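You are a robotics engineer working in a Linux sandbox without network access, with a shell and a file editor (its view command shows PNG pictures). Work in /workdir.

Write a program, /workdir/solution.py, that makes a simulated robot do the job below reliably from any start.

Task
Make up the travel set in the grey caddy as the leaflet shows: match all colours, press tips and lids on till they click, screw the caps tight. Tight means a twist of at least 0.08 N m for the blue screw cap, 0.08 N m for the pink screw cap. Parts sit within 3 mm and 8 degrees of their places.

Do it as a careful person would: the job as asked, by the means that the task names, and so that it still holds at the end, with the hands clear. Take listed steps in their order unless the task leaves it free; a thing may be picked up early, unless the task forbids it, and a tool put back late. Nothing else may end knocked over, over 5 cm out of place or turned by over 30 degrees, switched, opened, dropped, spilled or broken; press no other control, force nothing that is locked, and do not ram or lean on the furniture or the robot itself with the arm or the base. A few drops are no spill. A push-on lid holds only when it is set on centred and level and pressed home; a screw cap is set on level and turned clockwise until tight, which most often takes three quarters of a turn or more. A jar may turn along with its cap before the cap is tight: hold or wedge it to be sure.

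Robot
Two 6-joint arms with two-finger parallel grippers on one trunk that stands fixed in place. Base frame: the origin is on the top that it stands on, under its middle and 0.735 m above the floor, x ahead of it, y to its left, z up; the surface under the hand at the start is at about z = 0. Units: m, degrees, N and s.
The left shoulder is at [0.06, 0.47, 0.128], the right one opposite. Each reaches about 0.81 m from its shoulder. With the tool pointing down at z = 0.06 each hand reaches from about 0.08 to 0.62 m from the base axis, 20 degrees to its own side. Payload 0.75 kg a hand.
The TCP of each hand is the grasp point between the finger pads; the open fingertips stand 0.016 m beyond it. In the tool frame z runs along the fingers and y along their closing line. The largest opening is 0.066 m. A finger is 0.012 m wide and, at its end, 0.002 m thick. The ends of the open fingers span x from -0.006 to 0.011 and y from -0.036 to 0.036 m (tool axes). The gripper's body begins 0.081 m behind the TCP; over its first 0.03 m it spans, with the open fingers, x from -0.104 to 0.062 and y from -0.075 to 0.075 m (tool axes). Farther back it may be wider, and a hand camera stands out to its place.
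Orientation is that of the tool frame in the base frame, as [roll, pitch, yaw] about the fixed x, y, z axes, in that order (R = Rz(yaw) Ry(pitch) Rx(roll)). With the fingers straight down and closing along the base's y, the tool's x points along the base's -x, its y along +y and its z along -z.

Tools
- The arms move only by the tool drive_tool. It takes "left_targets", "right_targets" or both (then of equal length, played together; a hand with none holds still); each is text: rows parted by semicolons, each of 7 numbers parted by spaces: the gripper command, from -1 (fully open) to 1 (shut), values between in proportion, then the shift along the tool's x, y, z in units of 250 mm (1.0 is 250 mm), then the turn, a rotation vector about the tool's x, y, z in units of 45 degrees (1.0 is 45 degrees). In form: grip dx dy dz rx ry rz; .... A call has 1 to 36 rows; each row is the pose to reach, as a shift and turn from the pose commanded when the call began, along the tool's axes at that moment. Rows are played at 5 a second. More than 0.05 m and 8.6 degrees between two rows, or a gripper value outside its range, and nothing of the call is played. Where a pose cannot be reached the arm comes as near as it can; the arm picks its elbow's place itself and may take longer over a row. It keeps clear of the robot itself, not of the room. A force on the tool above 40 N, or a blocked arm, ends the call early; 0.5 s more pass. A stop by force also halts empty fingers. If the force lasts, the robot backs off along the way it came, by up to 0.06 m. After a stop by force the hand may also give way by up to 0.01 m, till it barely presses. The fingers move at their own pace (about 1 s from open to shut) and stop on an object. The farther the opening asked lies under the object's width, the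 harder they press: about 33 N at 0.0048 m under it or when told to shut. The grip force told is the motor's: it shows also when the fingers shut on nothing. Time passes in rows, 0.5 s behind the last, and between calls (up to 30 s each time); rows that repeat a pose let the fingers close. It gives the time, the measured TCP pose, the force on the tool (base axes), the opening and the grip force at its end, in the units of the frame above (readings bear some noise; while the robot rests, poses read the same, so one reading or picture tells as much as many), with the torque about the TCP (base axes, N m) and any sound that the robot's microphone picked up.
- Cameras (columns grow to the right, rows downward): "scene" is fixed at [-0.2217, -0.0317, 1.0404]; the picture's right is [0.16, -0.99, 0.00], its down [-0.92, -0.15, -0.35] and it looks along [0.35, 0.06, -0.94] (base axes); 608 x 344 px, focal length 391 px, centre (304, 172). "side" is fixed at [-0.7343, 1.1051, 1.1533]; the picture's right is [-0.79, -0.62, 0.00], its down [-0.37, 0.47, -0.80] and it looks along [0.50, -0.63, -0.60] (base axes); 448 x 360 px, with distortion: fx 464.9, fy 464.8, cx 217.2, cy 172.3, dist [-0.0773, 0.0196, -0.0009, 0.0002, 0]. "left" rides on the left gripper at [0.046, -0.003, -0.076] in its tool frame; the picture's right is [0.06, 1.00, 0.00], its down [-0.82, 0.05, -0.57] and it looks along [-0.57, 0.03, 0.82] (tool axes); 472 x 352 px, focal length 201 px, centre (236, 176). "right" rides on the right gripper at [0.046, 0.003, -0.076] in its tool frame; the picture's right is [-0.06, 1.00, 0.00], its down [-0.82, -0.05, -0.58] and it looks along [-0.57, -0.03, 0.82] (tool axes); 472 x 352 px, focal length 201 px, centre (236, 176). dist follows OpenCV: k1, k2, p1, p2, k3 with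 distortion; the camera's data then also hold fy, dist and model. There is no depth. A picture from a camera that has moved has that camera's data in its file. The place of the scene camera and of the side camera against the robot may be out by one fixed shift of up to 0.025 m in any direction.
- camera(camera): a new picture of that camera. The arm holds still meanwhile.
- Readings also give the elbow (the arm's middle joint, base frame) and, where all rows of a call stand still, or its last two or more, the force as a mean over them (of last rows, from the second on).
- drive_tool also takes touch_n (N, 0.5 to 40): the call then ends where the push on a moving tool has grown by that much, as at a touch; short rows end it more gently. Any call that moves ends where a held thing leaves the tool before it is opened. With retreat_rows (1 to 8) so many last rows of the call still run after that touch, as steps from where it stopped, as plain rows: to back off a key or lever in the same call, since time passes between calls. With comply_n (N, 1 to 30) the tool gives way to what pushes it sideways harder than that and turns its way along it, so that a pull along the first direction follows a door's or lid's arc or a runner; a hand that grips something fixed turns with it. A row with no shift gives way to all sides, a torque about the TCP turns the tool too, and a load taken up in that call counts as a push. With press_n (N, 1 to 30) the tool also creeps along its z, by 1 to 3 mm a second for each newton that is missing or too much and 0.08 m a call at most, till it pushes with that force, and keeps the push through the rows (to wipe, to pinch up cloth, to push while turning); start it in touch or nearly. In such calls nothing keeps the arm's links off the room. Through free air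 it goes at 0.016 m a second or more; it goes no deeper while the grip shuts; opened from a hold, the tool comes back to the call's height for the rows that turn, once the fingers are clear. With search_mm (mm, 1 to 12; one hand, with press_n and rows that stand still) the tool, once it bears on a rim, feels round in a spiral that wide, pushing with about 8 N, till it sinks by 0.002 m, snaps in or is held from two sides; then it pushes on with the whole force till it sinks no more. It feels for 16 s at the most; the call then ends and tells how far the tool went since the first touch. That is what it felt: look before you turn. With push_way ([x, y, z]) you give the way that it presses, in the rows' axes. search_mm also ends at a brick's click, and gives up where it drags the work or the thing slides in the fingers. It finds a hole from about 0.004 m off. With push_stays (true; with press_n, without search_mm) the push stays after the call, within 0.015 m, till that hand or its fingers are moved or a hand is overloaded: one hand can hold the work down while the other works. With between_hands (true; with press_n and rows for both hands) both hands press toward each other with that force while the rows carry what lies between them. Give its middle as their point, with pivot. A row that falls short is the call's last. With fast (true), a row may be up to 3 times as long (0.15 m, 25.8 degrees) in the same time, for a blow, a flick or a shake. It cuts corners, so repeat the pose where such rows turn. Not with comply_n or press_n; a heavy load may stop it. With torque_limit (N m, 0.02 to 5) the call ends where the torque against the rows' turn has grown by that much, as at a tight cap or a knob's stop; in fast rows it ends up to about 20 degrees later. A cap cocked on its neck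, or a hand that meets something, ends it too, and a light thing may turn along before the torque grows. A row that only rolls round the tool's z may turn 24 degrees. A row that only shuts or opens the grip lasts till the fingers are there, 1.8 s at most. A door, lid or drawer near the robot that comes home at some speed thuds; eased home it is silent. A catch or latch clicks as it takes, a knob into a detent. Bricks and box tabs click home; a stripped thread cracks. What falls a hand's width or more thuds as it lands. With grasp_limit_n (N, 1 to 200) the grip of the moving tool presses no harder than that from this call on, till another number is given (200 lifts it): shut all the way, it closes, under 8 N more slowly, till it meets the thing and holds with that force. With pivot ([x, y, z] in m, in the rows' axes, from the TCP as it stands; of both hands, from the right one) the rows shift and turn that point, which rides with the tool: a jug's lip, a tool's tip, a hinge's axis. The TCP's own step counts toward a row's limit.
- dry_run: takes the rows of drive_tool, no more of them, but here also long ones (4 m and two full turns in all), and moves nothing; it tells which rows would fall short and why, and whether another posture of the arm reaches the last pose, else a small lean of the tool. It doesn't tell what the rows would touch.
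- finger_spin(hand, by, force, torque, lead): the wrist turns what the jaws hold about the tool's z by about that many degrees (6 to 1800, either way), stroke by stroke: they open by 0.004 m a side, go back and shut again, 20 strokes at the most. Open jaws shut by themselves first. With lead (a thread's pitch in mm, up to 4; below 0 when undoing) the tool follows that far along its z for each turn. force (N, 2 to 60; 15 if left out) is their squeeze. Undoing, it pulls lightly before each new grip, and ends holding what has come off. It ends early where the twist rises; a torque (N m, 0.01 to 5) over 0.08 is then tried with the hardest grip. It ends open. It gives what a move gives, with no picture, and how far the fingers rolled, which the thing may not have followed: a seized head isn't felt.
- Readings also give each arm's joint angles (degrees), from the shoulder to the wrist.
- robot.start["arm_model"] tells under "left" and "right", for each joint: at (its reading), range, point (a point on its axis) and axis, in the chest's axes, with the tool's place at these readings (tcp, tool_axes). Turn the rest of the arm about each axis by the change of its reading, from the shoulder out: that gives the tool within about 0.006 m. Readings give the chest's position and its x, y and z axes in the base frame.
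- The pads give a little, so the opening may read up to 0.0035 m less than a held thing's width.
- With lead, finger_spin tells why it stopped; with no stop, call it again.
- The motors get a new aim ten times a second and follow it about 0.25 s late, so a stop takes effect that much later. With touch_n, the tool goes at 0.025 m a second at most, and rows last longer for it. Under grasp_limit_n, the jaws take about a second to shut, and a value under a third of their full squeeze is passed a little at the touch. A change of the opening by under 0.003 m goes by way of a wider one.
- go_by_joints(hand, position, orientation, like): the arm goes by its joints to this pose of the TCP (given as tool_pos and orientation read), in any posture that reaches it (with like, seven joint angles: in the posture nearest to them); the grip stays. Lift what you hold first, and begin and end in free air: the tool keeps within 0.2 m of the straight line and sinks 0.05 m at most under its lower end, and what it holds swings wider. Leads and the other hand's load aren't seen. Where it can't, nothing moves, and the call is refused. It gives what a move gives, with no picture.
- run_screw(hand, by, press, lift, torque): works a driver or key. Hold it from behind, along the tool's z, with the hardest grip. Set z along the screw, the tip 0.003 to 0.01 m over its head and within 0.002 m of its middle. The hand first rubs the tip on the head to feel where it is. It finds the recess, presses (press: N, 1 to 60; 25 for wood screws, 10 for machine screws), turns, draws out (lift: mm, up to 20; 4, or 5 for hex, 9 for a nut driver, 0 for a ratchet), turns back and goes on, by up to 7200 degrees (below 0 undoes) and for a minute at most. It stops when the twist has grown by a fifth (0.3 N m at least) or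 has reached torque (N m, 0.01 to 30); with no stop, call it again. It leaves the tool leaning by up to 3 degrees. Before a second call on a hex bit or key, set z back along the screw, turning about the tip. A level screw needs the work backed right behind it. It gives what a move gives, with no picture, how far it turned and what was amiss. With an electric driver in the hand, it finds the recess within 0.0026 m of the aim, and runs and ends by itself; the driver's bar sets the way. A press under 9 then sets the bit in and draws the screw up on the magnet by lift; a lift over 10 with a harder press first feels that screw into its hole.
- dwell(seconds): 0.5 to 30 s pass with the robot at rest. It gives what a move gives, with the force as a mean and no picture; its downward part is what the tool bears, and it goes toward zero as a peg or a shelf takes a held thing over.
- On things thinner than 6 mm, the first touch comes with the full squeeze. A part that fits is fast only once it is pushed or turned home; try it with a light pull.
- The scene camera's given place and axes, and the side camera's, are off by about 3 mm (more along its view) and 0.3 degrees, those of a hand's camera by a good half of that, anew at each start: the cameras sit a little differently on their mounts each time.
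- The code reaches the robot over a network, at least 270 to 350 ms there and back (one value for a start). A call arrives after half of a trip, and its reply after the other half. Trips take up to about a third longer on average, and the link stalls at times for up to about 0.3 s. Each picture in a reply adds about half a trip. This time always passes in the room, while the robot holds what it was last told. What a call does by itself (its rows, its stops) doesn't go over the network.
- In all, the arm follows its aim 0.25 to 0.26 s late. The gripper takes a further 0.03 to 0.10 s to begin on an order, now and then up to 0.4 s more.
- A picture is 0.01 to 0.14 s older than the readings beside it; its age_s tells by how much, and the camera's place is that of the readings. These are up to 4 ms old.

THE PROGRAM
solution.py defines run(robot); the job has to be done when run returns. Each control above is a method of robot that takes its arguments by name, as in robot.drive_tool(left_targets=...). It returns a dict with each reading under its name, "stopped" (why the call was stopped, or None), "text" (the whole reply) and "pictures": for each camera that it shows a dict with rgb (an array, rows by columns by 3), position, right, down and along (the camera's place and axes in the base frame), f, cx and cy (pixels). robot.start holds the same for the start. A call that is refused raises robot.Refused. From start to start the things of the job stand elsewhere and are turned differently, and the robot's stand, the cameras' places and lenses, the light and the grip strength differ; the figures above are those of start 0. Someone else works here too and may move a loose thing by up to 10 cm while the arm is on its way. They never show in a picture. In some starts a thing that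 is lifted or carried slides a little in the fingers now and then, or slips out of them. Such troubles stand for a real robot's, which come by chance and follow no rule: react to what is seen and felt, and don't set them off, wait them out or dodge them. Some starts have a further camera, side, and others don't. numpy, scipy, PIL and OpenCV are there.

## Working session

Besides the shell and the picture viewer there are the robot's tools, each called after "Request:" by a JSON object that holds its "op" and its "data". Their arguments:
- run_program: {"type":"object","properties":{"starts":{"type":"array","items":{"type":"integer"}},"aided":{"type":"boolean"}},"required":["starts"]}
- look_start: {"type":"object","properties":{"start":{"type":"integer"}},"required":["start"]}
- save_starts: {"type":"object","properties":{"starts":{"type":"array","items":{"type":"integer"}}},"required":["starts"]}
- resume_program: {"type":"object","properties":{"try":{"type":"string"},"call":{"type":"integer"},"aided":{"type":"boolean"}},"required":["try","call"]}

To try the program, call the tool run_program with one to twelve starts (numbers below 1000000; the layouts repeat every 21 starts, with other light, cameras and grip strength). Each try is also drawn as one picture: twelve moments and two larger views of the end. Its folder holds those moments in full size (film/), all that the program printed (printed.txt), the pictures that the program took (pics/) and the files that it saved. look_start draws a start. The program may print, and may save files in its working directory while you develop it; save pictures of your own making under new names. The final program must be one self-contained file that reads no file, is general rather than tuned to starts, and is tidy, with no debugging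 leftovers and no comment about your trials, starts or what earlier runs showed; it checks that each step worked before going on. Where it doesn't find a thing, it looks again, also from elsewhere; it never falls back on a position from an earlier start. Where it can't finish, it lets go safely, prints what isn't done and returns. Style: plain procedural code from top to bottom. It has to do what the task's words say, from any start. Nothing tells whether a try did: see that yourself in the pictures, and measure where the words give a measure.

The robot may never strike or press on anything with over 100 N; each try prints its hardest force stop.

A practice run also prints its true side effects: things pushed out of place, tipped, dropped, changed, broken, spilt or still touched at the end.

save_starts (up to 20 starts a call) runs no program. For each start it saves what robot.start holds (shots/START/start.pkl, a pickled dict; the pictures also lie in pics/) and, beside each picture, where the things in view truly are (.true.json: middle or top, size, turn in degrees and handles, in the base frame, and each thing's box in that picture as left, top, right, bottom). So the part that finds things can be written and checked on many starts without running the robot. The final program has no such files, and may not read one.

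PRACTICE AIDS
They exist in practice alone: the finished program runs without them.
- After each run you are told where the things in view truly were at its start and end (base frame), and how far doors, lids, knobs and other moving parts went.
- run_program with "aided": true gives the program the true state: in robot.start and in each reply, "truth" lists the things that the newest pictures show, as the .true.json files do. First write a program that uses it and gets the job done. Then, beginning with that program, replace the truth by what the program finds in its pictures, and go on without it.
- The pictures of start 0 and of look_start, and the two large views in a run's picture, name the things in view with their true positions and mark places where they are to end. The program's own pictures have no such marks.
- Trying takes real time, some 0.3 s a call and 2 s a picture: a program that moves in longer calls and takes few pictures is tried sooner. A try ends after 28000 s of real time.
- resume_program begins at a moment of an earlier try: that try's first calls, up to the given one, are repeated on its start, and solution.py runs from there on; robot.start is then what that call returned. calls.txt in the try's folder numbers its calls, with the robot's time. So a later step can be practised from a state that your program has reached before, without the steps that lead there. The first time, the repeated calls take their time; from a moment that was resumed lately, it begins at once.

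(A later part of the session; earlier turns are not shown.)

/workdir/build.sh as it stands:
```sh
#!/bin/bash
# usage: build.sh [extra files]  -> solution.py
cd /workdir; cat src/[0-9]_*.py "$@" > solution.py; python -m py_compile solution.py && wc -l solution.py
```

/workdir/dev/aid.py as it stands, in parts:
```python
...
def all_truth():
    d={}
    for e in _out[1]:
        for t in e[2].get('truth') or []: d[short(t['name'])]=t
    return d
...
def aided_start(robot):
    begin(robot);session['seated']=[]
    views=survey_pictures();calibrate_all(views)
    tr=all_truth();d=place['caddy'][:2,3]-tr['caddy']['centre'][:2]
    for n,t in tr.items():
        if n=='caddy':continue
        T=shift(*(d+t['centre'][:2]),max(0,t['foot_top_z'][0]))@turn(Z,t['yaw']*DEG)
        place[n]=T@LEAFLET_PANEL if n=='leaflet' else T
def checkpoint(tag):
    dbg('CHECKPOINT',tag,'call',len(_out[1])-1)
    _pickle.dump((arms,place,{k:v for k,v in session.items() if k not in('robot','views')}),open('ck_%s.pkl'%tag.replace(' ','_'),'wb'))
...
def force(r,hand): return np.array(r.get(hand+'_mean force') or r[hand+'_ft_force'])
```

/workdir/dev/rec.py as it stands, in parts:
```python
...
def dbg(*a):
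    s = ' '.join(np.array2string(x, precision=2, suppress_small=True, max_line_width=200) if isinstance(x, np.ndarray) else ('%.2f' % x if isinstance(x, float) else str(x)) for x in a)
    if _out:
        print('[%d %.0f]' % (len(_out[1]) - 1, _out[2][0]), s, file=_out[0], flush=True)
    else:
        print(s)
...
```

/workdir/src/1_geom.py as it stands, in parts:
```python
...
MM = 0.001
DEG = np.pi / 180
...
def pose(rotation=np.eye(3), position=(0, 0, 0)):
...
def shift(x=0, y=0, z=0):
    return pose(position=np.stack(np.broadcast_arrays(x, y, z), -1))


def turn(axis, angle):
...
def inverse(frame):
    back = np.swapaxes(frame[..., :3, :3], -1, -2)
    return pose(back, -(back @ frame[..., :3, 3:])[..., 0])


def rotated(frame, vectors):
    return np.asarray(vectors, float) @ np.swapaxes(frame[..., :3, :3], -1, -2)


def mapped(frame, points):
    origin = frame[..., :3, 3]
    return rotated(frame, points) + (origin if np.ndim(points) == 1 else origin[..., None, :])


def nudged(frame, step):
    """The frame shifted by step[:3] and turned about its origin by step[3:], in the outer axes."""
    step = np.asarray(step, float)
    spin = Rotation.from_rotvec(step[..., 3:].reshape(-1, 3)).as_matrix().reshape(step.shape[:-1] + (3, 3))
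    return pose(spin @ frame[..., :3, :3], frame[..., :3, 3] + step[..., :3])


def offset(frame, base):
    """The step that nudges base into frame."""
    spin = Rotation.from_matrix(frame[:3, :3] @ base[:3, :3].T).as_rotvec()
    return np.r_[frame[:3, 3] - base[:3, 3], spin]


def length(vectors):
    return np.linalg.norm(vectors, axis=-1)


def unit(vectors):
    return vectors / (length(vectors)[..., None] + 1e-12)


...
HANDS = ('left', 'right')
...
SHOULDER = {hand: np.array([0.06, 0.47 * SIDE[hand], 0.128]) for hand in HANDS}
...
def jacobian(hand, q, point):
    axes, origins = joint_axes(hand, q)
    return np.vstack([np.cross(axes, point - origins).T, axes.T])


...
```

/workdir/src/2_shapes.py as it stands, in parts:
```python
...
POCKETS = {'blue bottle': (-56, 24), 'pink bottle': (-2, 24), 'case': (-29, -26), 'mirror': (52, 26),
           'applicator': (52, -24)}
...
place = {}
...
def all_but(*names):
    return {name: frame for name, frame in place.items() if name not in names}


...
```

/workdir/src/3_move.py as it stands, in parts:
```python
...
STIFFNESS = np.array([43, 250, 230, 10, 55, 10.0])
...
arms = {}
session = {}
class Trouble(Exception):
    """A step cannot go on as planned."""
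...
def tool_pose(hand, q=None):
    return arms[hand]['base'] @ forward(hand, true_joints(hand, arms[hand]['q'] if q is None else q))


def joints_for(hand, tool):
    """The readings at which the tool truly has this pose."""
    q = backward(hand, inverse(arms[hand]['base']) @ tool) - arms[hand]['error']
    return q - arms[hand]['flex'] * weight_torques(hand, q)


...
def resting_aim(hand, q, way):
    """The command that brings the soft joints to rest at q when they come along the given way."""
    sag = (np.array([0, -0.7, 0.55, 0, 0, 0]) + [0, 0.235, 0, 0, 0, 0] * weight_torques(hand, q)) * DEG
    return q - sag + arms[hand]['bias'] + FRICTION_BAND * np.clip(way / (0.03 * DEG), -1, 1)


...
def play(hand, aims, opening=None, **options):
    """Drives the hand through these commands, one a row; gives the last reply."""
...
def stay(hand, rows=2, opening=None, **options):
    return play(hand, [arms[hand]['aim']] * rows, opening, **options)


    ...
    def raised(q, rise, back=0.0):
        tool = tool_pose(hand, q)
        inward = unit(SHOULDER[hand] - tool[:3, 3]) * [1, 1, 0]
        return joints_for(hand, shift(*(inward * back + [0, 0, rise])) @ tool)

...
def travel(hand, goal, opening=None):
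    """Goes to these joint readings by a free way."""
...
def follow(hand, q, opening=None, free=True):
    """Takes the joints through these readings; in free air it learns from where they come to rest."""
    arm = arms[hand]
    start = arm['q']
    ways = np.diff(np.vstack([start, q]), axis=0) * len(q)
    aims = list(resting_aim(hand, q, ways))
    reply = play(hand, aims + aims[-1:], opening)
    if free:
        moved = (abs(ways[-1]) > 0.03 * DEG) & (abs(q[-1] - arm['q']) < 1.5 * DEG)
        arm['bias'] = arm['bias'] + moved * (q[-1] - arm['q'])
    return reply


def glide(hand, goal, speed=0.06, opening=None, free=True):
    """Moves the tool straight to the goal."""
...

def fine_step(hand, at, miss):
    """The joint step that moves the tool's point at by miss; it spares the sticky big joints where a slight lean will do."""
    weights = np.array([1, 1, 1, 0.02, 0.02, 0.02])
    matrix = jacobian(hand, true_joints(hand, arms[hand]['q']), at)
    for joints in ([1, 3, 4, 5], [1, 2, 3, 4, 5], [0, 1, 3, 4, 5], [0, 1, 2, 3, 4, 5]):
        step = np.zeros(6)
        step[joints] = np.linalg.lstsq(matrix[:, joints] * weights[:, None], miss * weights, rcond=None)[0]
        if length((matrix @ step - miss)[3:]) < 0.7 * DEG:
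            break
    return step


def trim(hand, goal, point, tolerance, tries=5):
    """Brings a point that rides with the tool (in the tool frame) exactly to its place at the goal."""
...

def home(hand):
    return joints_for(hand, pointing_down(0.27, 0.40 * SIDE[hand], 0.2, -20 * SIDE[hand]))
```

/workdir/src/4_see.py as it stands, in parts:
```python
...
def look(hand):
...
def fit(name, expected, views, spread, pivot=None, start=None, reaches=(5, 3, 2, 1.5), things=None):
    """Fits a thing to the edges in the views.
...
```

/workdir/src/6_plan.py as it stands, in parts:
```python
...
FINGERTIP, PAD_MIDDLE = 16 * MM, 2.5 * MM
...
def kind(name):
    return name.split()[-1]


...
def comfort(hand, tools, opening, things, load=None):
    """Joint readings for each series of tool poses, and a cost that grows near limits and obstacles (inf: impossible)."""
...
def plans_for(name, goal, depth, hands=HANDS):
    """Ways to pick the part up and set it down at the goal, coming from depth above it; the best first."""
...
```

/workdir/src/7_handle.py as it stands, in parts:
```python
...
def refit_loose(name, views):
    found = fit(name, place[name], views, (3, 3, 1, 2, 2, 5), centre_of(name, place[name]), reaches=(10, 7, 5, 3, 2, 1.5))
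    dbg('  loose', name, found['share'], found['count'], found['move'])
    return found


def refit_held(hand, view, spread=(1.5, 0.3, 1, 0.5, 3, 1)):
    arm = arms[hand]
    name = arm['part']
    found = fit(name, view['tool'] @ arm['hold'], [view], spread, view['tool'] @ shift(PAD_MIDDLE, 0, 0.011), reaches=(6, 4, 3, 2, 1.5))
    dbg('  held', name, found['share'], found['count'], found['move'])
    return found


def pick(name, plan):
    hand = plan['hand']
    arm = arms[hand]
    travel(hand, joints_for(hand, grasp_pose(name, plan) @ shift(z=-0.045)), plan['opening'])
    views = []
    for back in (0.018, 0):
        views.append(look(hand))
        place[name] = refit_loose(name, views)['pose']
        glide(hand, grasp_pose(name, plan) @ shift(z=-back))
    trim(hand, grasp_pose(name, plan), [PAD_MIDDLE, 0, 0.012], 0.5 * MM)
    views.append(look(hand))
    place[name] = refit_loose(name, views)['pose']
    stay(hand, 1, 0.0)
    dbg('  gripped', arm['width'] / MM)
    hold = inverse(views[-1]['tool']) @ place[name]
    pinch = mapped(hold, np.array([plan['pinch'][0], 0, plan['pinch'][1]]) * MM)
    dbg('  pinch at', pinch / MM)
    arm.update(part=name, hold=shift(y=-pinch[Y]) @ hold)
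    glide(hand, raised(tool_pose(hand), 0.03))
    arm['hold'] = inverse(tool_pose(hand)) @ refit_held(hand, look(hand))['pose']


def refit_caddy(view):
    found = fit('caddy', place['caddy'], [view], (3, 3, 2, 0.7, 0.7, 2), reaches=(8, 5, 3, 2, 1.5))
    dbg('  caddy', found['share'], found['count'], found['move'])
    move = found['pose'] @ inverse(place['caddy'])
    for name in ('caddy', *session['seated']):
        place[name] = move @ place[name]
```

View /workdir/start0/pics/000_scene.png

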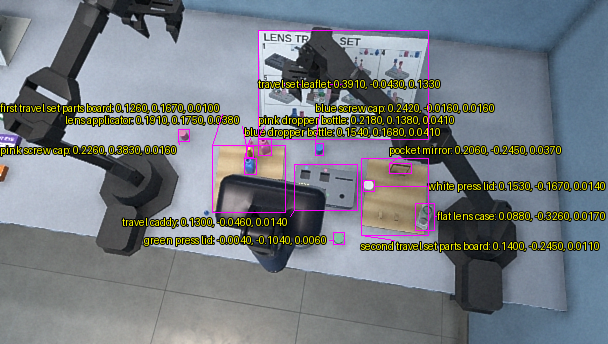

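```bash
cd /workdir && python - <<'E'
import re
s=open('src/3_move.py').read()
a=s.index('def fine_step');b=s.index('def home')
s=s[:a]+'''def trim(hand, goal, point, tolerance, tries=4):
    """Brings a point that rides with the tool (in the tool frame) close to its place at the goal."""
    for _ in range(tries):
        tool = tool_pose(hand)
        miss = mapped(goal, point) - mapped(tool, point)
        dbg('    trim', miss / MM, offset(goal, tool)[3:] / DEG)
        if length(miss * [1, 1, 0.5]) < tolerance and length(offset(goal, tool)[3:]) < 1.3 * DEG:
            break
        glide(hand, goal, 0.04)


def give_for(hand, at, force):
    """How far beyond the joints their command must lie for the tool to push with this force at that point."""
    return jacobian(hand, arms[hand]['q'], at)[:3].T @ force / STIFFNESS


'''+s[b:]
s=s.replace("arm['bias'] = arm['bias'] + moved * (q[-1] - arm['q'])","arm['bias'] = arm['bias'] + 0.55 * moved * (q[-1] - arm['q'])")
open('src/3_move.py','w').write(s)
s=open('src/7_handle.py').read()
s=s.replace("""    arm['hold'] = inverse(tool_pose(hand)) @ refit_held(hand, look(hand))['pose']
""","""    view = look(hand)
    arm['hold'] = inverse(view['tool']) @ refit_held(hand, view)['pose']
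""").replace("[PAD_MIDDLE, 0, 0.012], 0.5 * MM)","[PAD_MIDDLE, 0, 0.012], 0.9 * MM)")
open('src/7_handle.py','w').write(s)
E
cat > dev/x1.py <<'E'

SEATS = {'blue bottle': ('caddy', (*POCKETS['blue bottle'], 6), 22), 'pink bottle': ('caddy', (*POCKETS['pink bottle'], 6), 22),
         'blue tip': ('blue bottle', (0, 0, 59), 7), 'pink tip': ('pink bottle', (0, 0, 59), 7),
         'blue cap': ('blue bottle', (0, 0, 55), 11), 'pink cap': ('pink bottle', (0, 0, 55), 11),
         'case': ('caddy', (*POCKETS['case'], 20), 8), 'green lid': ('case', (18, 0, 9), 8), 'white lid': ('case', (-18, 0, 9), 8),
         'mirror': ('caddy', (*POCKETS['mirror'], 6), 22), 'applicator': ('caddy', (*POCKETS['applicator'], 6), 22)}
# tilt, how far the low edge starts inside, reach of the foot toward it
ENTRIES = {'bottle': (9, 2.2, 16), 'tip': (13, 1.6, 4.2), 'cap': (0, 0, 0), 'case': (7, 2.5, 33), 'lid': (7, -2, 14.5),
           'mirror': (13, 2, 18.4), 'applicator': (12, 2, 5.9)}
def seat_of(name):
    host, spot, _ = SEATS[name]
    return place[host] @ shift(*np.array(spot) * MM)
def lean_in(mouth, way, back, height, tilt):
    return nudged(mouth, np.r_[[0, 0, height] - back * way, tilt * np.cross([0, 0, 1], way)])
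def bear(hand, steps):
    "steps: (part pose, force, rows)"
    arm=arms[hand];last=arm.get('pressed',arm['q']);qs=[]
    for frame,force_,rows in steps:
        q=joints_for(hand,frame@inverse(arm['hold']))+give_for(hand,frame[:3,3],np.array(force_,float))
        qs+=list(np.linspace(last,q,rows+1)[1:]);last=q
    start=arm.get('pressed',arm['q'])
    ways=np.diff(np.vstack([start,qs]),axis=0)*3
    aims=list(resting_aim(hand,np.array(qs),ways))
    arm['pressed']=last
    return play(hand,aims+aims[-1:])
def relook(hand,name):
    arm=arms[hand];v=look(hand);refit_caddy(v);host=SEATS[name][0]
    if host!='caddy':
        f=fit(host,place[host],[v],(0.5,0.5,0.3,0.7,0.7,1),pose(position=place[host][:3,3]),reaches=(4,3,2,1.5));dbg('  host',f['share'],f['count'],f['move']);place[host]=f['pose']
    if arm['part']: arm['hold']=inverse(v['tool'])@refit_held(hand,v)['pose'];place[name]=v['tool']@arm['hold']
    return v
def insert(name,plan,tilt_scale=1):
    hand=plan['hand'];arm=arms[hand];depth=SEATS[name][2]*MM
    tilt,back,reach=np.array(ENTRIES[kind(name)])*[DEG*tilt_scale,MM*tilt_scale,MM]
    def mouth(): return seat_of(name)@shift(z=depth)@turn(Z,plan['turn'])
    out=unit((mouth()[:3,3]-SHOULDER[hand])*[1,1,0])
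    if kind(name) in('bottle','case','mirror'): ways=rotated(seat_of(name),unit(np.array([(1,1,0),(1,-1,0),(-1,1,0),(-1,-1,0)],float)))
    else: ways=np.array([rotated(turn(Z,a*DEG),out) for a in range(0,360,30)])
    tools=np.array([[lean_in(mouth(),w,back,h,tilt)@inverse(arm['hold']) for h in(0.001,0.02)] for w in ways])
    cost=comfort(hand,tools,arm['width'],all_but(name))[1]+2*(1-abs(ways@out))-0.3*(ways@out)*np.sign(back)
    way=ways[cost.argmin()];slide=way*np.sign(back);dbg('  way',way,'out',out,cost)
    side=np.cross([0,0,1],way)
    def rel():
        o=offset(place[name],mouth());A=np.array([way,side,[0,0,1]]);return np.r_[A@o[:3]/MM,A@o[3:]/DEG]
    def goal(h): return lean_in(mouth(),way,back,reach*np.sin(tilt)+h,tilt)@inverse(arm['hold'])
    high=0.025+(0.018 if kind(name)=='cap' else 0)
    travel(hand,joints_for(hand,goal(high)))
    relook(hand,name)
    if kind(name)=='cap':
        trim(hand,goal(0.022),arm['hold'][:3,3],1.2*MM);relook(hand,name);glide(hand,goal(0.005),0.03)
    for attempt in range(4):
        trim(hand,goal(0.004),arm['hold'][:3,3],1.5*MM,2)
        relook(hand,name)
        trim(hand,goal(0.003),arm['hold'][:3,3],0.8*MM)
        checkpoint('over %s %d'%(name,attempt));dbg('  hover',rel())
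        arm.pop('pressed',None)
        push=1.0*slide+1.2*out*(slide@out);down=np.array([0,0,-1.0])
        M=mouth()
        r=bear(hand,[(lean_in(M,way,back,0,tilt),1.5*down,3)]);dbg('  dip',rel(),force(r,hand))
        r=bear(hand,[(lean_in(M,way,0,0,tilt),2*down+push,4)]);dbg('  slide',rel(),force(r,hand))
        r=bear(hand,[(lean_in(M,way,0,-0.001,0),3*down+push,6)]);dbg('  straight',rel(),force(r,hand))
        r=bear(hand,[(lean_in(M,way,0,-0.004,0),1*down+0.3*push,3)]);dbg('  sink',rel(),force(r,hand))
        relook(hand,name);dbg('  seen',rel())
        if rel()[2]<-2.0: break
        glide(hand,raised(tool_pose(hand),0.005))
    else: return False
    h=-0.004
    while h>-0.03:
        h-=0.003;r=bear(hand,[(raised(mouth(),h),[0,0,0],2)]);dbg('  down',h/MM,rel(),force(r,hand))
        if rel()[2]>h/MM+2.5: break
    relook(hand,name);dbg('  bottom',rel());checkpoint('in '+name)
    if kind(name) in('tip','lid'):
        for F in(8,12,16,20,25,30):
            r=bear(hand,[(raised(mouth(),rel()[2]*MM),[0,0,-F],3)]);dbg('  press',F,rel(),force(r,hand))
            if 'click' in r['text']: break
        relook(hand,name);dbg('  pressed',rel())
    return True
def let_go(hand,plan):
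    arm=arms[hand];name=arm['part']
    follow(hand,arm['q'][None],free=False)
    stay(hand,1,plan['release']);arm['part']=None;session['seated'].append(name)
    glide(hand,raised(tool_pose(hand),0.04));v=look(hand);refit_caddy(v);place[name]=refit_loose(name,[v])['pose']
    dbg('  seated',name,offset(inverse(seat_of(name))@place[name],pose())/[MM,MM,MM,DEG,DEG,DEG],all_truth()[name]['foot_top_z'])
def do(name,tilt_scale=1):
    plans=plans_for(name,seat_of(name),SEATS[name][2]*MM)
    if not plans: dbg('NO PLAN',name);return False
    plan=plans[0];dbg(name,plan);hand=plan['hand'];other=HANDS[1-HANDS.index(hand)]
    if length(tool_pose(other)[:3,3]-tool_pose(other,home(other))[:3,3])>0.05: travel(other,home(other))
    pick(name,plan)
    if not insert(name,plan,tilt_scale): raise Trouble('not in')
    let_go(hand,plan);checkpoint(name)
def experiment(robot):
    aided_start(robot);checkpoint('survey')
    for name in('blue bottle','pink bottle','blue tip','case','green lid','mirror','applicator'):
        do(name)
E
./build.sh dev/rec.py dev/aid.py dev/x1.py
```

```text
1223 solution.py
```

Request:
{"op": "run_program", "data": {"starts": [1,2,3], "aided": true}}

```text
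start 1: the program ran to its end; ended at 269 s after 189 calls; force stops 1, the hardest at 45 N; side effects: ts case is still touched; ts green lid is still touched; picture: runs/014_start1/film.png
truly, at the start (base frame, m): travel caddy middle [0.14, -0.04, 0.014], turned -90.0 degrees; blue dropper bottle middle [0.23, 0.122, 0.041], turned 160.0 degrees; pink dropper bottle middle [-0.036, 0.183, 0.033], turned -28.0 degrees; flat lens case middle [0.023, -0.208, 0.012], turned -138.0 degrees; pocket mirror middle [0.214, -0.271, 0.037], turned -79.0 degrees; lens applicator middle [0.205, 0.175, 0.038], turned -90.0 degrees; blue dropper tip middle [0.168, 0.222, 0.02], turned -150.0 degrees; blue screw cap middle [0.173, 0.102, 0.024], turned 53.0 degrees; pink dropper tip middle [0.05, 0.331, 0.012], turned 135.0 degrees; pink screw cap middle [0.211, 0.254, 0.024], turned -35.0 degrees; white press lid middle [-0.004, -0.35, 0.006], turned 178.0 degrees; green press lid middle [0.237, 0.002, 0.006], turned 152.0 degrees; travel set leaflet middle [0.382, -0.03, 0.133], turned -91.0 degrees; first travel set parts board middle [0.14, 0.175, 0.01], turned -90.0 degrees; second travel set parts board middle [0.149, -0.284, 0.011], turned -79.0 degrees
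truly, at the end (base frame, m): travel caddy middle [0.141, -0.04, 0.014], turned -90.0 degrees; blue dropper bottle middle [0.165, 0.015, 0.041], turned -90.0 degrees; pink dropper bottle middle [0.164, -0.038, 0.041], turned -91.0 degrees; flat lens case middle [0.027, -0.208, 0.009], turned -128.0 degrees; pocket mirror middle [0.216, -0.272, 0.037], turned -79.0 degrees; lens applicator middle [0.205, 0.175, 0.038], turned -90.0 degrees; blue dropper tip middle [0.165, 0.015, 0.079], turned -90.0 degrees; blue screw cap middle [0.173, 0.102, 0.024], turned 53.0 degrees; pink dropper tip middle [0.05, 0.331, 0.012], turned 135.0 degrees; pink screw cap middle [0.211, 0.254, 0.024], turned -35.0 degrees; white press lid middle [-0.004, -0.35, 0.006], turned 178.0 degrees; green press lid middle [0.016, -0.222, 0.015], turned -92.0 degrees; second travel set parts board middle [0.151, -0.285, 0.011], turned -79.0 degrees; first travel set parts board middle [0.14, 0.175, 0.01], turned -90.0 degrees; travel set leaflet middle [0.382, -0.03, 0.133], turned -91.0 degrees

           ~~~~~~^^^^^^^^^^^^^^^^^^^^^^
  File "solution.py", line 1202, in insert
    r=bear(hand,[(raised(mouth(),rel()[2]*MM),[0,0,-F],3)]);dbg('  press',F,rel(),force(r,hand))
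  File "solution.py", line 1153, in bear
    return play(hand,aims+aims[-1:])
  File "solution.py", line 436, in play
    raise Trouble('the %s arm was stopped: %s' % (hand, reply['stopped'] or 'out of reach'))
<run_path>.Trouble: the right arm was stopped: stopped in row 4 (right hand): the force on the tool passed its limit at 45 N (the readings are from after the stop); the commanded pose is now the measured one

start 2: the program ran to its end; ended at 393 s after 268 calls; force stops 0; side effects: none; picture: runs/014_start2/film.png
truly, at the start (base frame, m): travel caddy middle [0.137, -0.044, 0.014], turned -84.0 degrees; blue dropper bottle middle [0.137, 0.098, 0.041], turned 47.0 degrees; pink dropper bottle middle [0.043, 0.226, 0.041], turned 75.0 degrees; flat lens case middle [0.256, -0.341, 0.009], turned -110.0 degrees; pocket mirror middle [0.206, -0.245, 0.037], turned -90.0 degrees; lens applicator middle [0.205, 0.175, 0.038], turned -90.0 degrees; blue dropper tip middle [0.23, -0.038, 0.012], turned -80.0 degrees; blue screw cap middle [0.223, 0.237, 0.024], turned 46.0 degrees; pink dropper tip middle [0.231, -0.083, 0.012], turned -170.0 degrees; pink screw cap middle [0.118, 0.209, 0.024], turned 149.0 degrees; white press lid middle [-0.011, -0.106, 0.006], turned -77.0 degrees; green press lid middle [-0.031, -0.173, 0.006], turned 129.0 degrees; travel set leaflet middle [0.359, -0.035, 0.133], turned -90.0 degrees; first travel set parts board middle [0.14, 0.175, 0.01], turned -90.0 degrees; second travel set parts board middle [0.14, -0.245, 0.011], turned -90.0 degrees
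truly, at the end (base frame, m): travel caddy middle [0.137, -0.044, 0.014], turned -84.0 degrees; blue dropper bottle middle [0.155, 0.014, 0.041], turned -84.0 degrees; pink dropper bottle middle [0.16, -0.039, 0.041], turned -174.0 degrees; flat lens case middle [0.256, -0.342, 0.009], turned -111.0 degrees; pocket mirror middle [0.169, -0.093, 0.039], turned -84.0 degrees; lens applicator middle [0.163, -0.153, 0.006], turned -90.0 degrees; blue dropper tip middle [0.155, 0.014, 0.079], turned -109.0 degrees; blue screw cap middle [0.223, 0.237, 0.024], turned 46.0 degrees; pink dropper tip middle [0.231, -0.083, 0.012], turned -170.0 degrees; pink screw cap middle [0.118, 0.209, 0.024], turned 149.0 degrees; white press lid middle [-0.011, -0.106, 0.006], turned -77.0 degrees; green press lid middle [0.249, -0.359, 0.015], turned -57.0 degrees; second travel set parts board middle [0.14, -0.245, 0.011], turned -90.0 degrees; travel set leaflet middle [0.359, -0.035, 0.133], turned -90.0 degrees; first travel set parts board middle [0.14, 0.175, 0.01], turned -90.0 degrees

start 3: the program ran to its end; ended at 222 s after 154 calls; force stops 0; side effects: ts blue tip is still touched; picture: runs/014_start3/film.png
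truly, at the start (base frame, m): travel caddy middle [0.188, -0.048, 0.014], turned 102.0 degrees; blue dropper bottle middle [0.309, 0.238, 0.033], turned -150.0 degrees; pink dropper bottle middle [0.205, 0.135, 0.041], turned -153.0 degrees; flat lens case middle [0.015, -0.224, 0.013], turned 31.0 degrees; pocket mirror middle [0.206, -0.245, 0.037], turned -90.0 degrees; lens applicator middle [0.205, 0.175, 0.038], turned -90.0 degrees; blue dropper tip middle [0.168, 0.286, 0.012], turned 87.0 degrees; blue screw cap middle [0.086, 0.336, 0.016], turned 75.0 degrees; pink dropper tip middle [0.218, 0.296, 0.012], turned -39.0 degrees; pink screw cap middle [0.061, 0.242, 0.024], turned 101.0 degrees; white press lid middle [0.378, -0.32, 0.006], turned 58.0 degrees; green press lid middle [0.112, -0.189, 0.014], turned 116.0 degrees; travel set leaflet middle [0.37, -0.04, 0.133], turned -90.0 degrees; first travel set parts board middle [0.14, 0.175, 0.01], turned -90.0 degrees; second travel set parts board middle [0.14, -0.245, 0.011], turned -90.0 degrees
truly, at the end (base frame, m): travel caddy middle [0.186, -0.046, 0.014], turned 101.0 degrees; blue dropper bottle middle [0.172, -0.104, 0.041], turned 100.0 degrees; pink dropper bottle middle [0.162, -0.053, 0.041], turned 101.0 degrees; flat lens case middle [0.015, -0.224, 0.013], turned 31.0 degrees; pocket mirror middle [0.206, -0.245, 0.037], turned -90.0 degrees; lens applicator middle [0.205, 0.175, 0.038], turned -90.0 degrees; blue dropper tip middle [0.172, -0.102, 0.079], turned -152.0 degrees; blue screw cap middle [0.086, 0.336, 0.016], turned 75.0 degrees; pink dropper tip middle [0.218, 0.296, 0.012], turned -39.0 degrees; pink screw cap middle [0.061, 0.242, 0.024], turned 101.0 degrees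; white press lid middle [0.378, -0.32, 0.006], turned 58.0 degrees; green press lid middle [0.112, -0.189, 0.014], turned 116.0 degrees; second travel set parts board middle [0.14, -0.245, 0.011], turned -90.0 degrees; travel set leaflet middle [0.37, -0.04, 0.133], turned -90.0 degrees; first travel set parts board middle [0.14, 0.175, 0.01], turned -90.0 degrees
ne 432, in play
    reply = note(session['robot'].drive_tool(**{hand + '_targets': as_rows(hand, arm['aim'], batch, arm['opening'])}, **options))
                 ~~~~~~~~~~~~~~~~~~~~~~~~~~~^^^^^^^^^^^^^^^^^^^^^^^^^^^^^^^^^^^^^^^^^^^^^^^^^^^^^^^^^^^^^^^^^^^^^^^^^^^^^^^^^^^^
  File "solution.py", line 1081, in call
    r = getattr(s.r, name)(**k)
           ~~~~~~~~~~~~^^
Refused: row 1 steps farther than a row can; nothing moved
```

```bash
cd /workdir && grep -v trim runs/014_start2/dbg.txt | cut -c1-170 | sed 's/  */ /g'
```

```text
[48 71] misses [0.76 2.2 3.26 2.02 1.32 2.79 2.24 2.06 2.64 1.55 0.94]
[48 71] CHECKPOINT survey call 48
[48 71] blue bottle {'cost': np.float64(8.887832865490068e-31), 'hand': 'left', 'pinch': (0, 40, 7), 'slant': np.float64(0.0), 'spin': np.float64(0.0), 'opening': np.floa
[50 78] loose blue bottle 0.88 92.68 [ 0.73 0.19 -0.38 0.37 -0.46 0.37]
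[52 80] loose blue bottle 0.89 197.64 [-0.1 0.11 -0.44 -0.04 0.1 0.01]
[54 82] loose blue bottle 0.91 310.74 [-0. -0.07 0.29 0.02 0.03 -0.04]
[55 84] gripped 24.80
[55 84] pinch at [2.35 0. 8.21]
[57 86] held blue bottle 0.81 98.29 [ 0.17 -0.42 -0.69 -0.47 0.02 -0.22]
[57 86] way [ 0.77 -0.63 0. ] out [ 0.21 -0.98 -0. ] [0.21 0.56 0.93 0.68]
[59 90] caddy 0.87 194.08 [-0.05 0.33 0.39 0.05 -0.16 0.01]
[59 90] held blue bottle 0.93 111.80 [ 0.01 -0.09 0.16 0.2 0.11 -0.07]
[61 92] caddy 0.94 231.59 [ 0.4 0.32 0.15 0.11 -0.28 0.02]
[61 92] held blue bottle 0.84 101.38 [-0.09 -0.02 0.18 0.04 0.12 0.06]
[62 94] CHECKPOINT over blue bottle 0 call 62
[62 94] hover [-2.29 0.07 4.69 -0.11 8.99 0.04]
[63 96] dip [-1.83 0.64 -1.63 0.27 9.03 -0.25] [-1.3 0.3 1.1]
[64 97] slide [ 0.4 -0.17 -1.34 0.28 8.89 -0.46] [-3.1 4.2 1.6]
[65 100] straight [ 1.23 -0.45 -4.94 0.37 -0.01 -0.38] [-0.9 -5.4 -1.5]
[66 102] sink [ 0.07 -0.26 -6.25 0.31 0.06 -0.37] [-0.1 -2. 1.3]
[67 102] caddy 0.94 231.16 [ 0.15 -0.23 -0.23 -0.15 0.11 -0.19]
[67 102] held blue bottle 0.87 87.87 [-0.06 0.02 -0.23 -0.08 -0.53 -0.24]
[67 102] seen [-0.02 -0.58 -5.86 0.14 -0.3 0.09]
[68 104] down -7.00 [ 0.04 -0.75 -6.18 0.21 0.19 -0.15] [-0.6 3.4 -0.8]
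[69 105] down -10.00 [ -0.04 -0.45 -10.8 0.13 0.13 -0.14] [-0.1 -0.1 1.4]
[70 107] down -13.00 [ -0.12 -0.64 -12.61 0.06 0.06 -0.13] [-0.1 -0.5 1.2]
[71 108] down -16.00 [ 0.32 -0.56 -15.42 0.13 -0.02 -0.13] [ 0.4 -1.1 1.5]
[72 110] down -19.00 [ 0. -0.46 -18.44 0.13 -0.02 -0.12] [ 0.4 -0.5 0.2]
[73 111] down -22.00 [ 0.1 -0.4 -20.84 0.13 -0.02 -0.12] [-0.4 -0.6 5.3]
[74 112] down -25.00 [ 0.41 -0.77 -20.84 0.06 -0.08 -0.12] [ 0.5 -0.2 9.9]
[75 112] caddy 0.92 223.86 [ 0.2 0.23 -0.05 0.07 -0.2 0.06]
[75 112] held blue bottle 0.83 75.70 [ 0.2 0.04 -0.15 0.02 0.08 -0.23]
[75 112] bottom [ 0.4 -0.61 -20.8 -0.13 0.12 0.02]
[75 112] CHECKPOINT in blue bottle call 75
[79 118] caddy 0.97 260.23 [-0.21 -0.2 -0.12 0.05 0.04 -0.09]
[79 118] loose blue bottle 0.83 69.65 [ 0.18 0.78 -0.66 0.12 0.5 -0.42]
[79 118] seated blue bottle [-0.65 -0.73 0.68 -0.7 0.29 -0.37] [0.008, 0.074]
[79 118] CHECKPOINT blue bottle call 79
[79 118] pink bottle {'cost': np.float64(8.887832865490068e-31), 'hand': 'left', 'pinch': (0, 40, 7), 'slant': np.float64(0.0), 'spin': np.float64(1.5707963267948966), 'o
[81 122] loose pink bottle 0.90 94.72 [ 0.66 0.98 -0.74 0.15 0.36 -0.3 ]
[83 124] loose pink bottle 0.93 204.49 [-0.04 -0.11 -0.42 0.05 -0.16 -0.27]
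[85 126] loose pink bottle 0.88 301.06 [ 0.11 0.17 0.4 -0.11 0.16 0.44]
[86 128] gripped 24.80
[86 128] pinch at [2.77 0.04 7.08]
[88 130] held pink bottle 0.87 98.43 [ 0.01 -0.45 -0.34 -0.85 0.14 0.05]
[88 130] way [ 0.77 -0.63 0.01] out [ 0.2 -0.98 -0. ] [0.22 0.54 0.92 0.68]
[90 134] caddy 0.92 237.47 [-0.29 0.35 0.33 0.19 0.07 -0.06]
[90 134] held pink bottle 0.86 103.99 [ 0.35 -0.07 -0.08 0.21 0.09 -0.01]
[92 136] caddy 0.93 229.33 [ 0.37 0.19 -0.13 -0.11 -0.05 -0.01]
[92 136] held pink bottle 0.85 102.95 [ 0.04 0.02 -0.11 -0.04 -0.05 -0.08]
[93 138] CHECKPOINT over pink bottle 0 call 93
[93 138] hover [-2.28 0.24 6.68 0.16 9.08 -0.18]
[94 140] dip [-2.19 1.32 -0.7 0.3 9.21 0.05] [-0.2 -2.3 5.5]
[95 142] slide [-0.67 1.09 -0.91 0.39 9.13 -0.26] [-4.4 6.5 3.2]
[96 144] straight [ 0.43 0.16 -7.44 0.71 -0.07 -0.07] [-0.8 -6.1 -0.5]
[97 146] sink [-0.32 -0.42 -7.94 0.36 -0.11 -0.06] [ 1.9 -6.6 -0.2]
[98 146] caddy 0.84 169.63 [-0.44 -0.51 0.07 -0.01 0.02 0.06]
[98 146] held pink bottle 0.85 84.65 [-0.12 -0.04 -0.01 0.12 -0.22 0.32]
[98 146] seen [-0.35 -0.27 -8. 0.1 -0.12 -0.4 ]
[99 148] down -7.00 [-0.65 0.2 -7.5 0.14 -0.05 -0.04] [ 0.8 3. -1.2]
[100 150] down -10.00 [-0.54 0.4 -9.3 0.08 0.03 0.06] [ 0.7 -0.7 1.3]
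[101 151] down -13.00 [ -0.15 -0.21 -12.49 0.09 0.17 0.07] [ 0.7 -1.4 1.3]
[102 152] down -16.00 [ -0.53 0.09 -15.5 0.09 0.17 0.07] [-0.5 0.3 0.2]
[103 154] down -19.00 [ -0.51 0.23 -18.72 0.02 0.1 0.08] [ 0.6 -0.2 2.1]
[104 156] down -22.00 [ -0.41 0.43 -20.32 0.02 0.1 0.09] [ 0.2 -0.4 6.5]
[105 157] down -25.00 [ -0.16 0.02 -20.42 -0.2 0.04 0.09] [-0.2 -0.2 10.4]
[106 157] caddy 0.90 156.70 [ 0.22 0.6 0.09 -0.07 -0.02 0.07]
[106 157] held pink bottle 0.85 78.94 [-0.07 0. -0.19 0.06 -0.4 0.23]
[106 157] bottom [ 0.3 -0.88 -20.28 -0.43 -0.12 -0.16]
[106 157] CHECKPOINT in pink bottle call 106
[110 163] caddy 0.89 240.06 [-0.27 -0.21 0.02 0.08 0.06 0.07]
[110 163] loose pink bottle 0.84 71.28 [ 0.24 0.54 -0.65 -0.36 -0.07 0.29]
[110 163] seated pink bottle [ -0.07 -0.52 1.44 0.25 -0.71 -89.82] [0.008, 0.074]
[110 163] CHECKPOINT pink bottle call 110
[110 163] blue tip {'cost': np.float64(8.887832865490068e-31), 'hand': 'left', 'pinch': (0, 15.5, 2), 'slant': np.float64(0.0), 'spin': np.float64(0.5235987755982988), 'o
[112 167] loose blue tip 0.82 39.01 [ 0.25 0.23 -0.21 -2.51 -2.21 0.01]
[114 169] loose blue tip 0.84 83.89 [-0.37 0.42 1.94 -1.37 -1.78 -3.16]
[116 171] loose blue tip 0.84 135.07 [-0.03 0.01 -0.16 0.06 -0.24 -3.02]
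[117 173] gripped 9.00
[117 173] pinch at [ 2.5 0.25 13.54]
[119 175] held blue tip 0.82 41.17 [-0.65 -0.23 0.57 0.21 4.43 -0.07]
[119 175] way [ 0.21 -0.98 0. ] out [ 0.21 -0.98 -0. ] [-0.3 0.01 0.85 2. 1.15 0.53 0.3 0.53 1.15 2. 0.85 0.01]
[121 178] caddy 0.93 177.99 [-0. 0.33 -0.31 -0. -0.33 0.03]
[121 178] host 0.78 42.35 [ 0.02 -0.11 -0.05 -0.37 0.12 0.14]
[121 178] held blue tip 0.59 28.43 [-0.92 0. 1.24 0.05 -0.18 0.05]
[124 182] caddy 0.93 171.22 [ 0.31 0.09 -0.15 0.11 -0.14 0.01]
[124 182] host 0.91 25.67 [-0.03 -0.26 -0.04 0.19 0.21 0.1 ]
[124 182] held blue tip 0.42 22.11 [ 0.07 0.02 -0.13 -0.07 6.57 0.11]
[128 188] CHECKPOINT over blue tip 0 call 128
[128 188] hover [-2.21 -0.02 4.32 0.01 13.07 0.03]
[129 190] dip [-2.68 -0.06 -0.12 0.02 12.87 -0.26] [-0.5 0.5 1.6]
[130 191] slide [ 2.94 -0.59 0.36 -0.08 12.07 -0.26] [-0.5 2.4 0.1]
[131 194] straight [ 3.1 0.05 -0.14 0.02 -0.85 0.01] [ 0.5 -4.7 0.8]
[132 195] sink [ 2.56 -0.41 -0.84 -0.06 -0.74 -0.41] [ 0.8 -3.9 2.9]
[133 195] caddy 0.94 182.70 [-0.02 -0.57 -0.02 -0.16 0.39 0.06]
[133 195] host 0.79 53.57 [ 0.12 0.01 -0.19 -0.42 -0.31 -0.19]
[133 195] held blue tip 0.67 33.60 [-0.1 -0. 0.05 -0. -3.78 0.02]
[133 195] seen [ 3.68 -0.56 -0.35 -0.12 -3.83 -0.28]
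[137 200] caddy 0.89 167.12 [ 0.07 0.39 0.14 -0.07 0.21 -0.1 ]
[137 200] host 0.84 38.14 [ 0.02 -0.07 -0.03 -0.06 -0.39 0.13]
[137 200] held blue tip 0.62 30.59 [-0.28 0.02 0.65 0.01 -1.07 0.03]
[141 206] CHECKPOINT over blue tip 1 call 141
[141 206] hover [-0.87 -0.02 3.96 0.26 12.82 -0.02]
[142 208] dip [-1.86 -0.11 0.16 0.06 12.85 -0.01] [-1. -0.6 1.5]
[143 210] slide [ 1.96 -0.54 -0.95 -0.09 12.46 -0.01] [-0.6 3.1 0.5]
[144 212] straight [ 0.52 -0.86 -4.37 -0.09 0.05 -0.19] [ 1.1 -4.9 -0.6]
[145 214] sink [ 0.02 -0.85 -5.58 -0.09 0.05 -0.18] [ 0.6 -5.4 0.8]
[146 214] caddy 0.93 168.71 [-0.25 -0.37 -0.1 -0.02 0.06 0.06]
[146 214] host 0.91 35.87 [ 0.1 0.04 0. 0.04 -0.75 0.02]
[146 214] held blue tip 0.50 20.44 [-0.1 0.02 -0.02 -0.1 2.41 0.05]
[146 214] seen [-0.87 0.32 -5.64 -0.61 2.63 -0.3 ]
[147 216] down -7.00 [ 0.13 0.87 -5.81 -0.26 -0.08 0.22] [ 0.9 -3.6 1.5]
[148 217] > drive_tool heard: snap
[148 217] down -10.00 [ 0.8 1.11 -6.8 -0.18 -0.29 0.14] [-1. -0.2 5.7]
[149 217] caddy 0.93 165.03 [ 0.11 0.12 -0.03 0.06 -0.13 0.06]
[149 217] host 0.89 41.46 [ 0.38 -0.25 -0.1 0.48 0.16 -0.07]
[149 217] held blue tip 0.45 18.88 [-0.14 0.08 0.25 -0.1 1.22 0.03]
[149 217] bottom [-0.15 0.87 -7.4 -0.1 0.39 0.17]
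[149 217] CHECKPOINT in blue tip call 149
[150 220] press 8 [-0.05 0.92 -7.03 -0.11 0.19 0.25] [ 0.3 -2.2 12.8]
[151 221] press 12 [-0.12 1. -7.03 -0.04 -0.02 0.17] [ 1.4 -3.3 15.7]
[152 223] press 16 [-0.38 1.05 -7.03 -0.03 0.08 0.16] [ 1.2 -3.5 20.2]
[153 225] press 20 [-0.48 1.07 -7.03 -0.03 0.08 0.26] [ 1. -2.4 22.7]
[154 226] press 25 [-0.58 1.04 -7.03 -0.13 0.09 0.25] [ 0.5 -4.3 27.4]
[155 228] press 30 [-0.9 1.25 -7.24 -0.01 0.18 0.06] [ 1.3 -4.7 32.2]
[156 228] caddy 0.90 160.88 [ 0.37 -0.04 0.12 -0.04 -0.01 0.02]
[156 228] host 0.85 39.46 [ 0. 0.21 -0.04 -0.2 -0.21 0.14]
[156 228] held blue tip 0.50 20.55 [-0.21 -0.06 -0.06 -0.09 0.76 0.09]
[156 228] pressed [-0.55 0.95 -7.46 -0.06 1.3 -0.2 ]
[160 233] caddy 0.94 218.95 [-0.32 -0.02 0.2 0. -0.03 -0.08]
[160 233] loose blue tip 0.40 17.86 [ 0.34 -1.93 0.42 -1.47 -0.14 1.98]
[160 233] seated blue tip [ 0.69 0.43 0.47 -0.32 0.06 -28.21] [0.067, 0.091]
[160 233] CHECKPOINT blue tip call 160
[160 233] NO PLAN case
[160 233] green lid {'cost': np.float64(0.44541140521706557), 'hand': 'right', 'pinch': (0, 6.5, 4), 'slant': np.float64(0.0), 'spin': np.float64(2.356194490192345), 'ope
[163 243] loose green lid 1.00 34.98 [ 0.35 -0.19 -0.48 -0.15 -0.27 2.84]
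[165 245] loose green lid 0.88 95.61 [-0.25 -0.46 -0.67 -2.17 1.29 0.73]
[171 252] loose green lid 0.91 152.37 [ 0.11 0.41 1.2 -1.18 -0.06 -13.46]
[172 254] gripped 28.10
[172 254] pinch at [3.72 0.91 9.64]
[174 256] held green lid 0.93 54.55 [-0.72 -0.28 1.06 -0.22 0.43 -0.13]
[174 256] way [-0.87 -0.5 0. ] out [ 0.87 0.5 -0. ] [1.06 1.47 2.24 3.05 1.77 1.05 0.77 1.14 1.89 2.83 1.86 1.2 ]
[176 261] caddy 0.00 0.00 [0. 0. 0. 0. 0. 0.]
[176 261] host 0.79 86.22 [ 0.08 -0.3 0.02 0.73 0.25 -0.46]
[176 261] held green lid 0.75 44.33 [-0.13 -0.09 -0.1 -0.25 0.32 -0. ]
[179 265] caddy 0.00 0.00 [0. 0. 0. 0. 0. 0.]
[179 265] host 0.67 70.96 [-0.27 0.12 -0.14 -0.32 0.16 -0.15]
[179 265] held green lid 0.68 40.09 [ 0.44 0.04 -0.7 -0.16 1. 0.03]
[183 270] CHECKPOINT over green lid 0 call 183
[183 270] hover [ 2.05 1.08 5.59 -0.19 6.98 0.06]
[184 272] dip [ 3.14 0.42 -1.6 0.19 6.25 0.15] [ 0. -0.1 2.2]
[185 274] slide [-1.65 0.21 -1.42 0.06 6.73 0.23] [-0.9 -0.8 1. ]
[186 276] straight [-1.19 -0.19 -2.87 0.03 -0.09 0.05] [-1.6 -0.9 -0.2]
[187 278] sink [-0.88 -0.14 -5.27 0.09 -0.15 0.07] [0.1 1.4 1.2]
[188 278] caddy 0.00 0.00 [0. 0. 0. 0. 0. 0.]
[188 278] host 0.65 73.47 [ 0.72 -0.48 0.28 1.74 -1.25 -0.32]
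[188 278] held green lid 0.78 46.20 [ 0.23 0.19 -0.81 0.14 0.09 -0.03]
[188 278] seen [-1.1 -1.19 -4.4 1.03 -2.08 0.38]
[189 280] down -7.00 [-1.35 0.63 -6.42 0.16 -0.1 0.13] [0.8 2. 0.1]
[190 282] > drive_tool heard: snap
[190 282] down -10.00 [-1.75 0.33 -7.62 0.14 0.04 0.03] [-2.6 -0.7 18.8]
[191 283] down -13.00 [-3.08 0.18 -8.02 0.17 0.4 0.02] [-6.5 -4.7 28.2]
[192 283] caddy 0.00 0.00 [0. 0. 0. 0. 0. 0.]
[192 283] host 0.60 68.64 [ 1.97 -0.04 -0.02 0.07 -0.71 -0.02]
[192 283] held green lid 0.75 44.85 [-0.09 -0.04 -0.18 0.07 1.14 -0.05]
[192 283] bottom [-2.14 -0.98 -7.81 0.73 -0.87 0.06]
[192 283] CHECKPOINT in green lid call 192
[193 285] press 8 [-0.78 -0.19 -7.25 0.32 0.04 0.05] [2. 2.2 5. ]
[194 287] press 12 [-0.24 -0.12 -7.75 0.33 -0.1 0.06] [ 0.4 0. 19.4]
[195 289] press 16 [-0.29 0.13 -7.57 0.2 -0.13 0.36] [-1.9 0.7 25.5]
[196 290] press 20 [-0.13 0.42 -7.66 0.27 -0.2 0.46] [-1.5 1.4 27. ]
[197 292] press 25 [ 0.06 0.57 -7.65 0.35 -0.26 0.46] [-1.2 1.6 31.4]
[198 294] press 30 [ 0.02 0.71 -7.75 0.35 -0.26 0.56] [ 0.2 0.3 36.8]
[199 294] caddy 1.00 0.65 [ 0.73 0.07 -0.07 -0.01 0.03 -0.17]
[199 294] host 0.66 73.62 [-0.71 -0.41 -0.85 -1.73 1.26 0.77]
[199 294] held green lid 0.73 43.41 [ 0.05 -0.14 0.05 0.02 0.79 -0.1 ]
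[199 294] pressed [ 0.07 0.58 -7.85 0.03 1.14 -0.15]
[203 299] caddy 0.80 28.27 [ 0.79 0.56 0.14 -0.44 0.02 1.13]
[203 299] loose green lid 0.00 0.00 [ 1.28 -0.58 -0.02 0.01 0.03 0.01]
[203 299] seated green lid [-6.28 9.3 3.71 1.44 0.2 46.11] [0.009, 0.021]
[203 299] CHECKPOINT green lid call 203
[203 299] mirror {'cost': np.float64(8.887832865490068e-31), 'hand': 'right', 'pinch': (0, 48, 7), 'slant': np.float64(0.0), 'spin': np.float64(3.141592653589793), 'openi
[205 303] loose mirror 0.79 57.86 [ 0.64 -1.3 -0.69 -3.59 -0.16 0.13]
[207 305] loose mirror 0.82 107.58 [-0.15 -0.06 0. -0.37 0.03 -0.54]
[210 308] loose mirror 0.83 162.12 [ 0.17 0.27 -0.54 -0.5 -0.3 0.05]
[211 310] gripped 2.80
[211 310] pinch at [2.31 0.07 9.76]
[213 312] held mirror 0.59 54.84 [ 0.8 -0.08 -0.88 -1.09 -0.66 1.22]
[213 312] way [ 0.62 0.79 -0. ] out [ 0.28 0.96 -0. ] [ 1.37 0.42 -0.14 1.15]
[215 315] caddy 0.94 92.32 [-1.39 -0.91 -0.23 -0.07 0.2 -0.84]
[215 315] held mirror 0.74 66.66 [-2.29 -0.36 1.62 1.47 3.16 -1.07]
[218 318] caddy 0.91 91.29 [-0.27 -0.09 -0.14 0. 0.07 0.04]
[218 318] held mirror 0.74 61.97 [-1.47 0. 2.33 -0.58 -3.05 -0.03]
[219 320] CHECKPOINT over mirror 0 call 219
[219 320] hover [-2.45 -0.11 7.46 0.14 13.07 0.12]
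[220 322] dip [-1.64 0.15 -0.53 -0.13 13.08 0.16] [ 0.7 -0.1 0.7]
[221 324] slide [ 4.84 -2.81 -1.15 -0.36 12.18 0.08] [-2.8 -2.7 -1.3]
[222 326] straight [ 3.72 -1.82 -2.26 -0.27 -0.9 0.17] [ 1.2 3. -0.4]
[223 328] sink [ 1.23 -0.9 -2.71 -0.24 -0.34 0.16] [ 0.5 -0.4 5.2]
[224 328] caddy 0.87 104.99 [ 0.23 0.12 0.33 0.39 -0.12 -0.2 ]
[224 328] held mirror 0.69 43.98 [ 1.05 0.06 -0.41 -0.05 -1.91 0.11]
[224 328] seen [ 1.93 -0.16 -2.11 1.07 -1.33 0.19]
[225 330] down -7.00 [-0.04 0.43 -7.18 0.2 -0.14 0.02] [ 0. -2.5 -0.1]
[226 331] down -10.00 [ 0.63 0.5 -9.75 0.06 -0.41 0.05] [0.1 0.6 0. ]
[227 333] down -13.00 [ -0.13 0.28 -13.36 -0.06 -0.12 -0.04] [-0.2 0.6 0.7]
[228 334] down -16.00 [ -0. 0.4 -15.98 -0.12 0.1 -0.04] [0.8 0.7 1.2]
[229 336] down -19.00 [ -0.04 0.28 -19.18 -0.11 0.1 -0.02] [-0.6 0.4 0.5]
[230 337] down -22.00 [ 0.08 0.28 -20.79 -0.11 0.11 -0.01] [-1.1 0.5 5. ]
[231 339] down -25.00 [ 0.82 0.52 -20.98 -0.04 -0.11 -0. ] [ 0.5 -0.1 10.5]
[232 339] caddy 0.81 97.54 [ 0.28 0.36 0.9 0.79 0.63 -0.26]
[232 339] held mirror 0.77 51.11 [-0.27 -0.06 0.62 0.05 -1.33 0.02]
[232 339] bottom [ 2.16 2.09 -21.43 -0.06 -0.86 0.19]
[232 339] CHECKPOINT in mirror call 232
[236 344] caddy 0.90 132.24 [-0.35 -0.28 -0.86 -0.88 -0.21 0.24]
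[236 344] loose mirror 0.43 26.81 [ 2.1 3.53 0.2 -0.42 -0.15 -6.22]
[236 344] seated mirror [-6.05 2.79 0.67 0.84 0.19 -5.97] [0.01, 0.068]
[236 344] CHECKPOINT mirror call 236
[236 344] applicator {'cost': np.float64(0.9888193692652747), 'hand': 'right', 'pinch': (0, 38, 6), 'slant': np.float64(-0.4188790204786391), 'spin': np.float64(5.7595865
[238 349] loose applicator 0.42 18.79 [-0.42 0.08 0.6 1.69 -0.54 -0.22]
[240 351] loose applicator 0.54 57.05 [ 0.17 0.45 1.3 -0.6 -0.62 -0.99]
[246 359] loose applicator 0.48 84.88 [ 0.79 0.3 -0.97 0.87 -0.63 -2.02]
[247 361] gripped 10.80
[247 361] pinch at [3.21 0.22 9.66]
[249 362] held applicator 0.87 61.84 [-1.18 -0.09 -0.56 -0.11 -2.46 -0.21]
[249 362] way [0.16 0.99 0. ] out [ 0.16 0.99 -0. ] [-0.3 0.01 0.85 2. 1.15 0.58 0.3 0.53 1.15 2. 0.85 0.01]
[251 369] caddy 0.81 157.81 [-0.74 -0.8 0.23 -0.31 -0.28 -0.55]
[251 369] held applicator 0.89 63.32 [ 0.03 0.01 -0.28 0.03 0.04 0.06]
[253 371] caddy 0.56 92.16 [ 0.6 -1.71 0.63 -2.7 -1.59 -0.68]
[253 371] held applicator 0.89 63.75 [ 0.41 0.03 -0.64 0.06 0.15 0.1 ]
[257 377] CHECKPOINT over applicator 0 call 257
[257 377] hover [-2.49 0.65 6.44 0.09 12.17 0.11]
[258 379] dip [ 3.47 -6.4 11.17 -2.24 10.46 -2.55] [ 0.3 2.3 -0.6]
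[259 381] slide [ 9.27 -4.42 11.56 -1.72 9.84 -2.61] [-0.8 -2.1 -1.3]
[260 383] straight [ 9.85 -10.22 11.96 -2.74 -3.14 -3.17] [ 0.8 2.7 -0.5]
[261 385] sink [ 8.3 -9.04 9.22 -2.39 -2.97 -3.31] [-0.1 0.1 0.8]
[262 385] caddy 0.56 98.47 [-2.08 -3.23 9.48 -2.16 1.92 1.21]
[262 385] held applicator 0.87 62.30 [-0.25 -0.05 0.18 -0.13 -0.47 -0.23]
[262 385] seen [18.91 -4.14 -7.93 -4.41 -5.23 -4.34]
[263 387] down -7.00 [ 16.15 -20.26 38.13 -4.97 -6.18 -9.55] [ 0. -0.1 -1.4]
[264 387] caddy 0.27 53.68 [-1.12 0.61 -0.38 -0.64 0.86 1.15]
[264 387] held applicator 0.89 63.37 [-0.23 0.04 0.35 -0.02 0.01 -0.05]
[264 387] bottom [ 50.77 -5.45 20.23 -5.71 -7.02 -10.71]
[264 387] CHECKPOINT in applicator call 264
[268 392] caddy 0.14 27.33 [-0.21 3.04 -0.08 -0.3 0.1 -0.75]
[268 392] loose applicator 0.00 0.00 [0. 0. 0. 0. 0. 0.]
[268 392] seated applicator [-1446.19 116.18 814.59 8.56 1.86 48.53] [-0.002, 0.015]
[268 392] CHECKPOINT applicator call 268
[268 392] real 523 cpu 16
```

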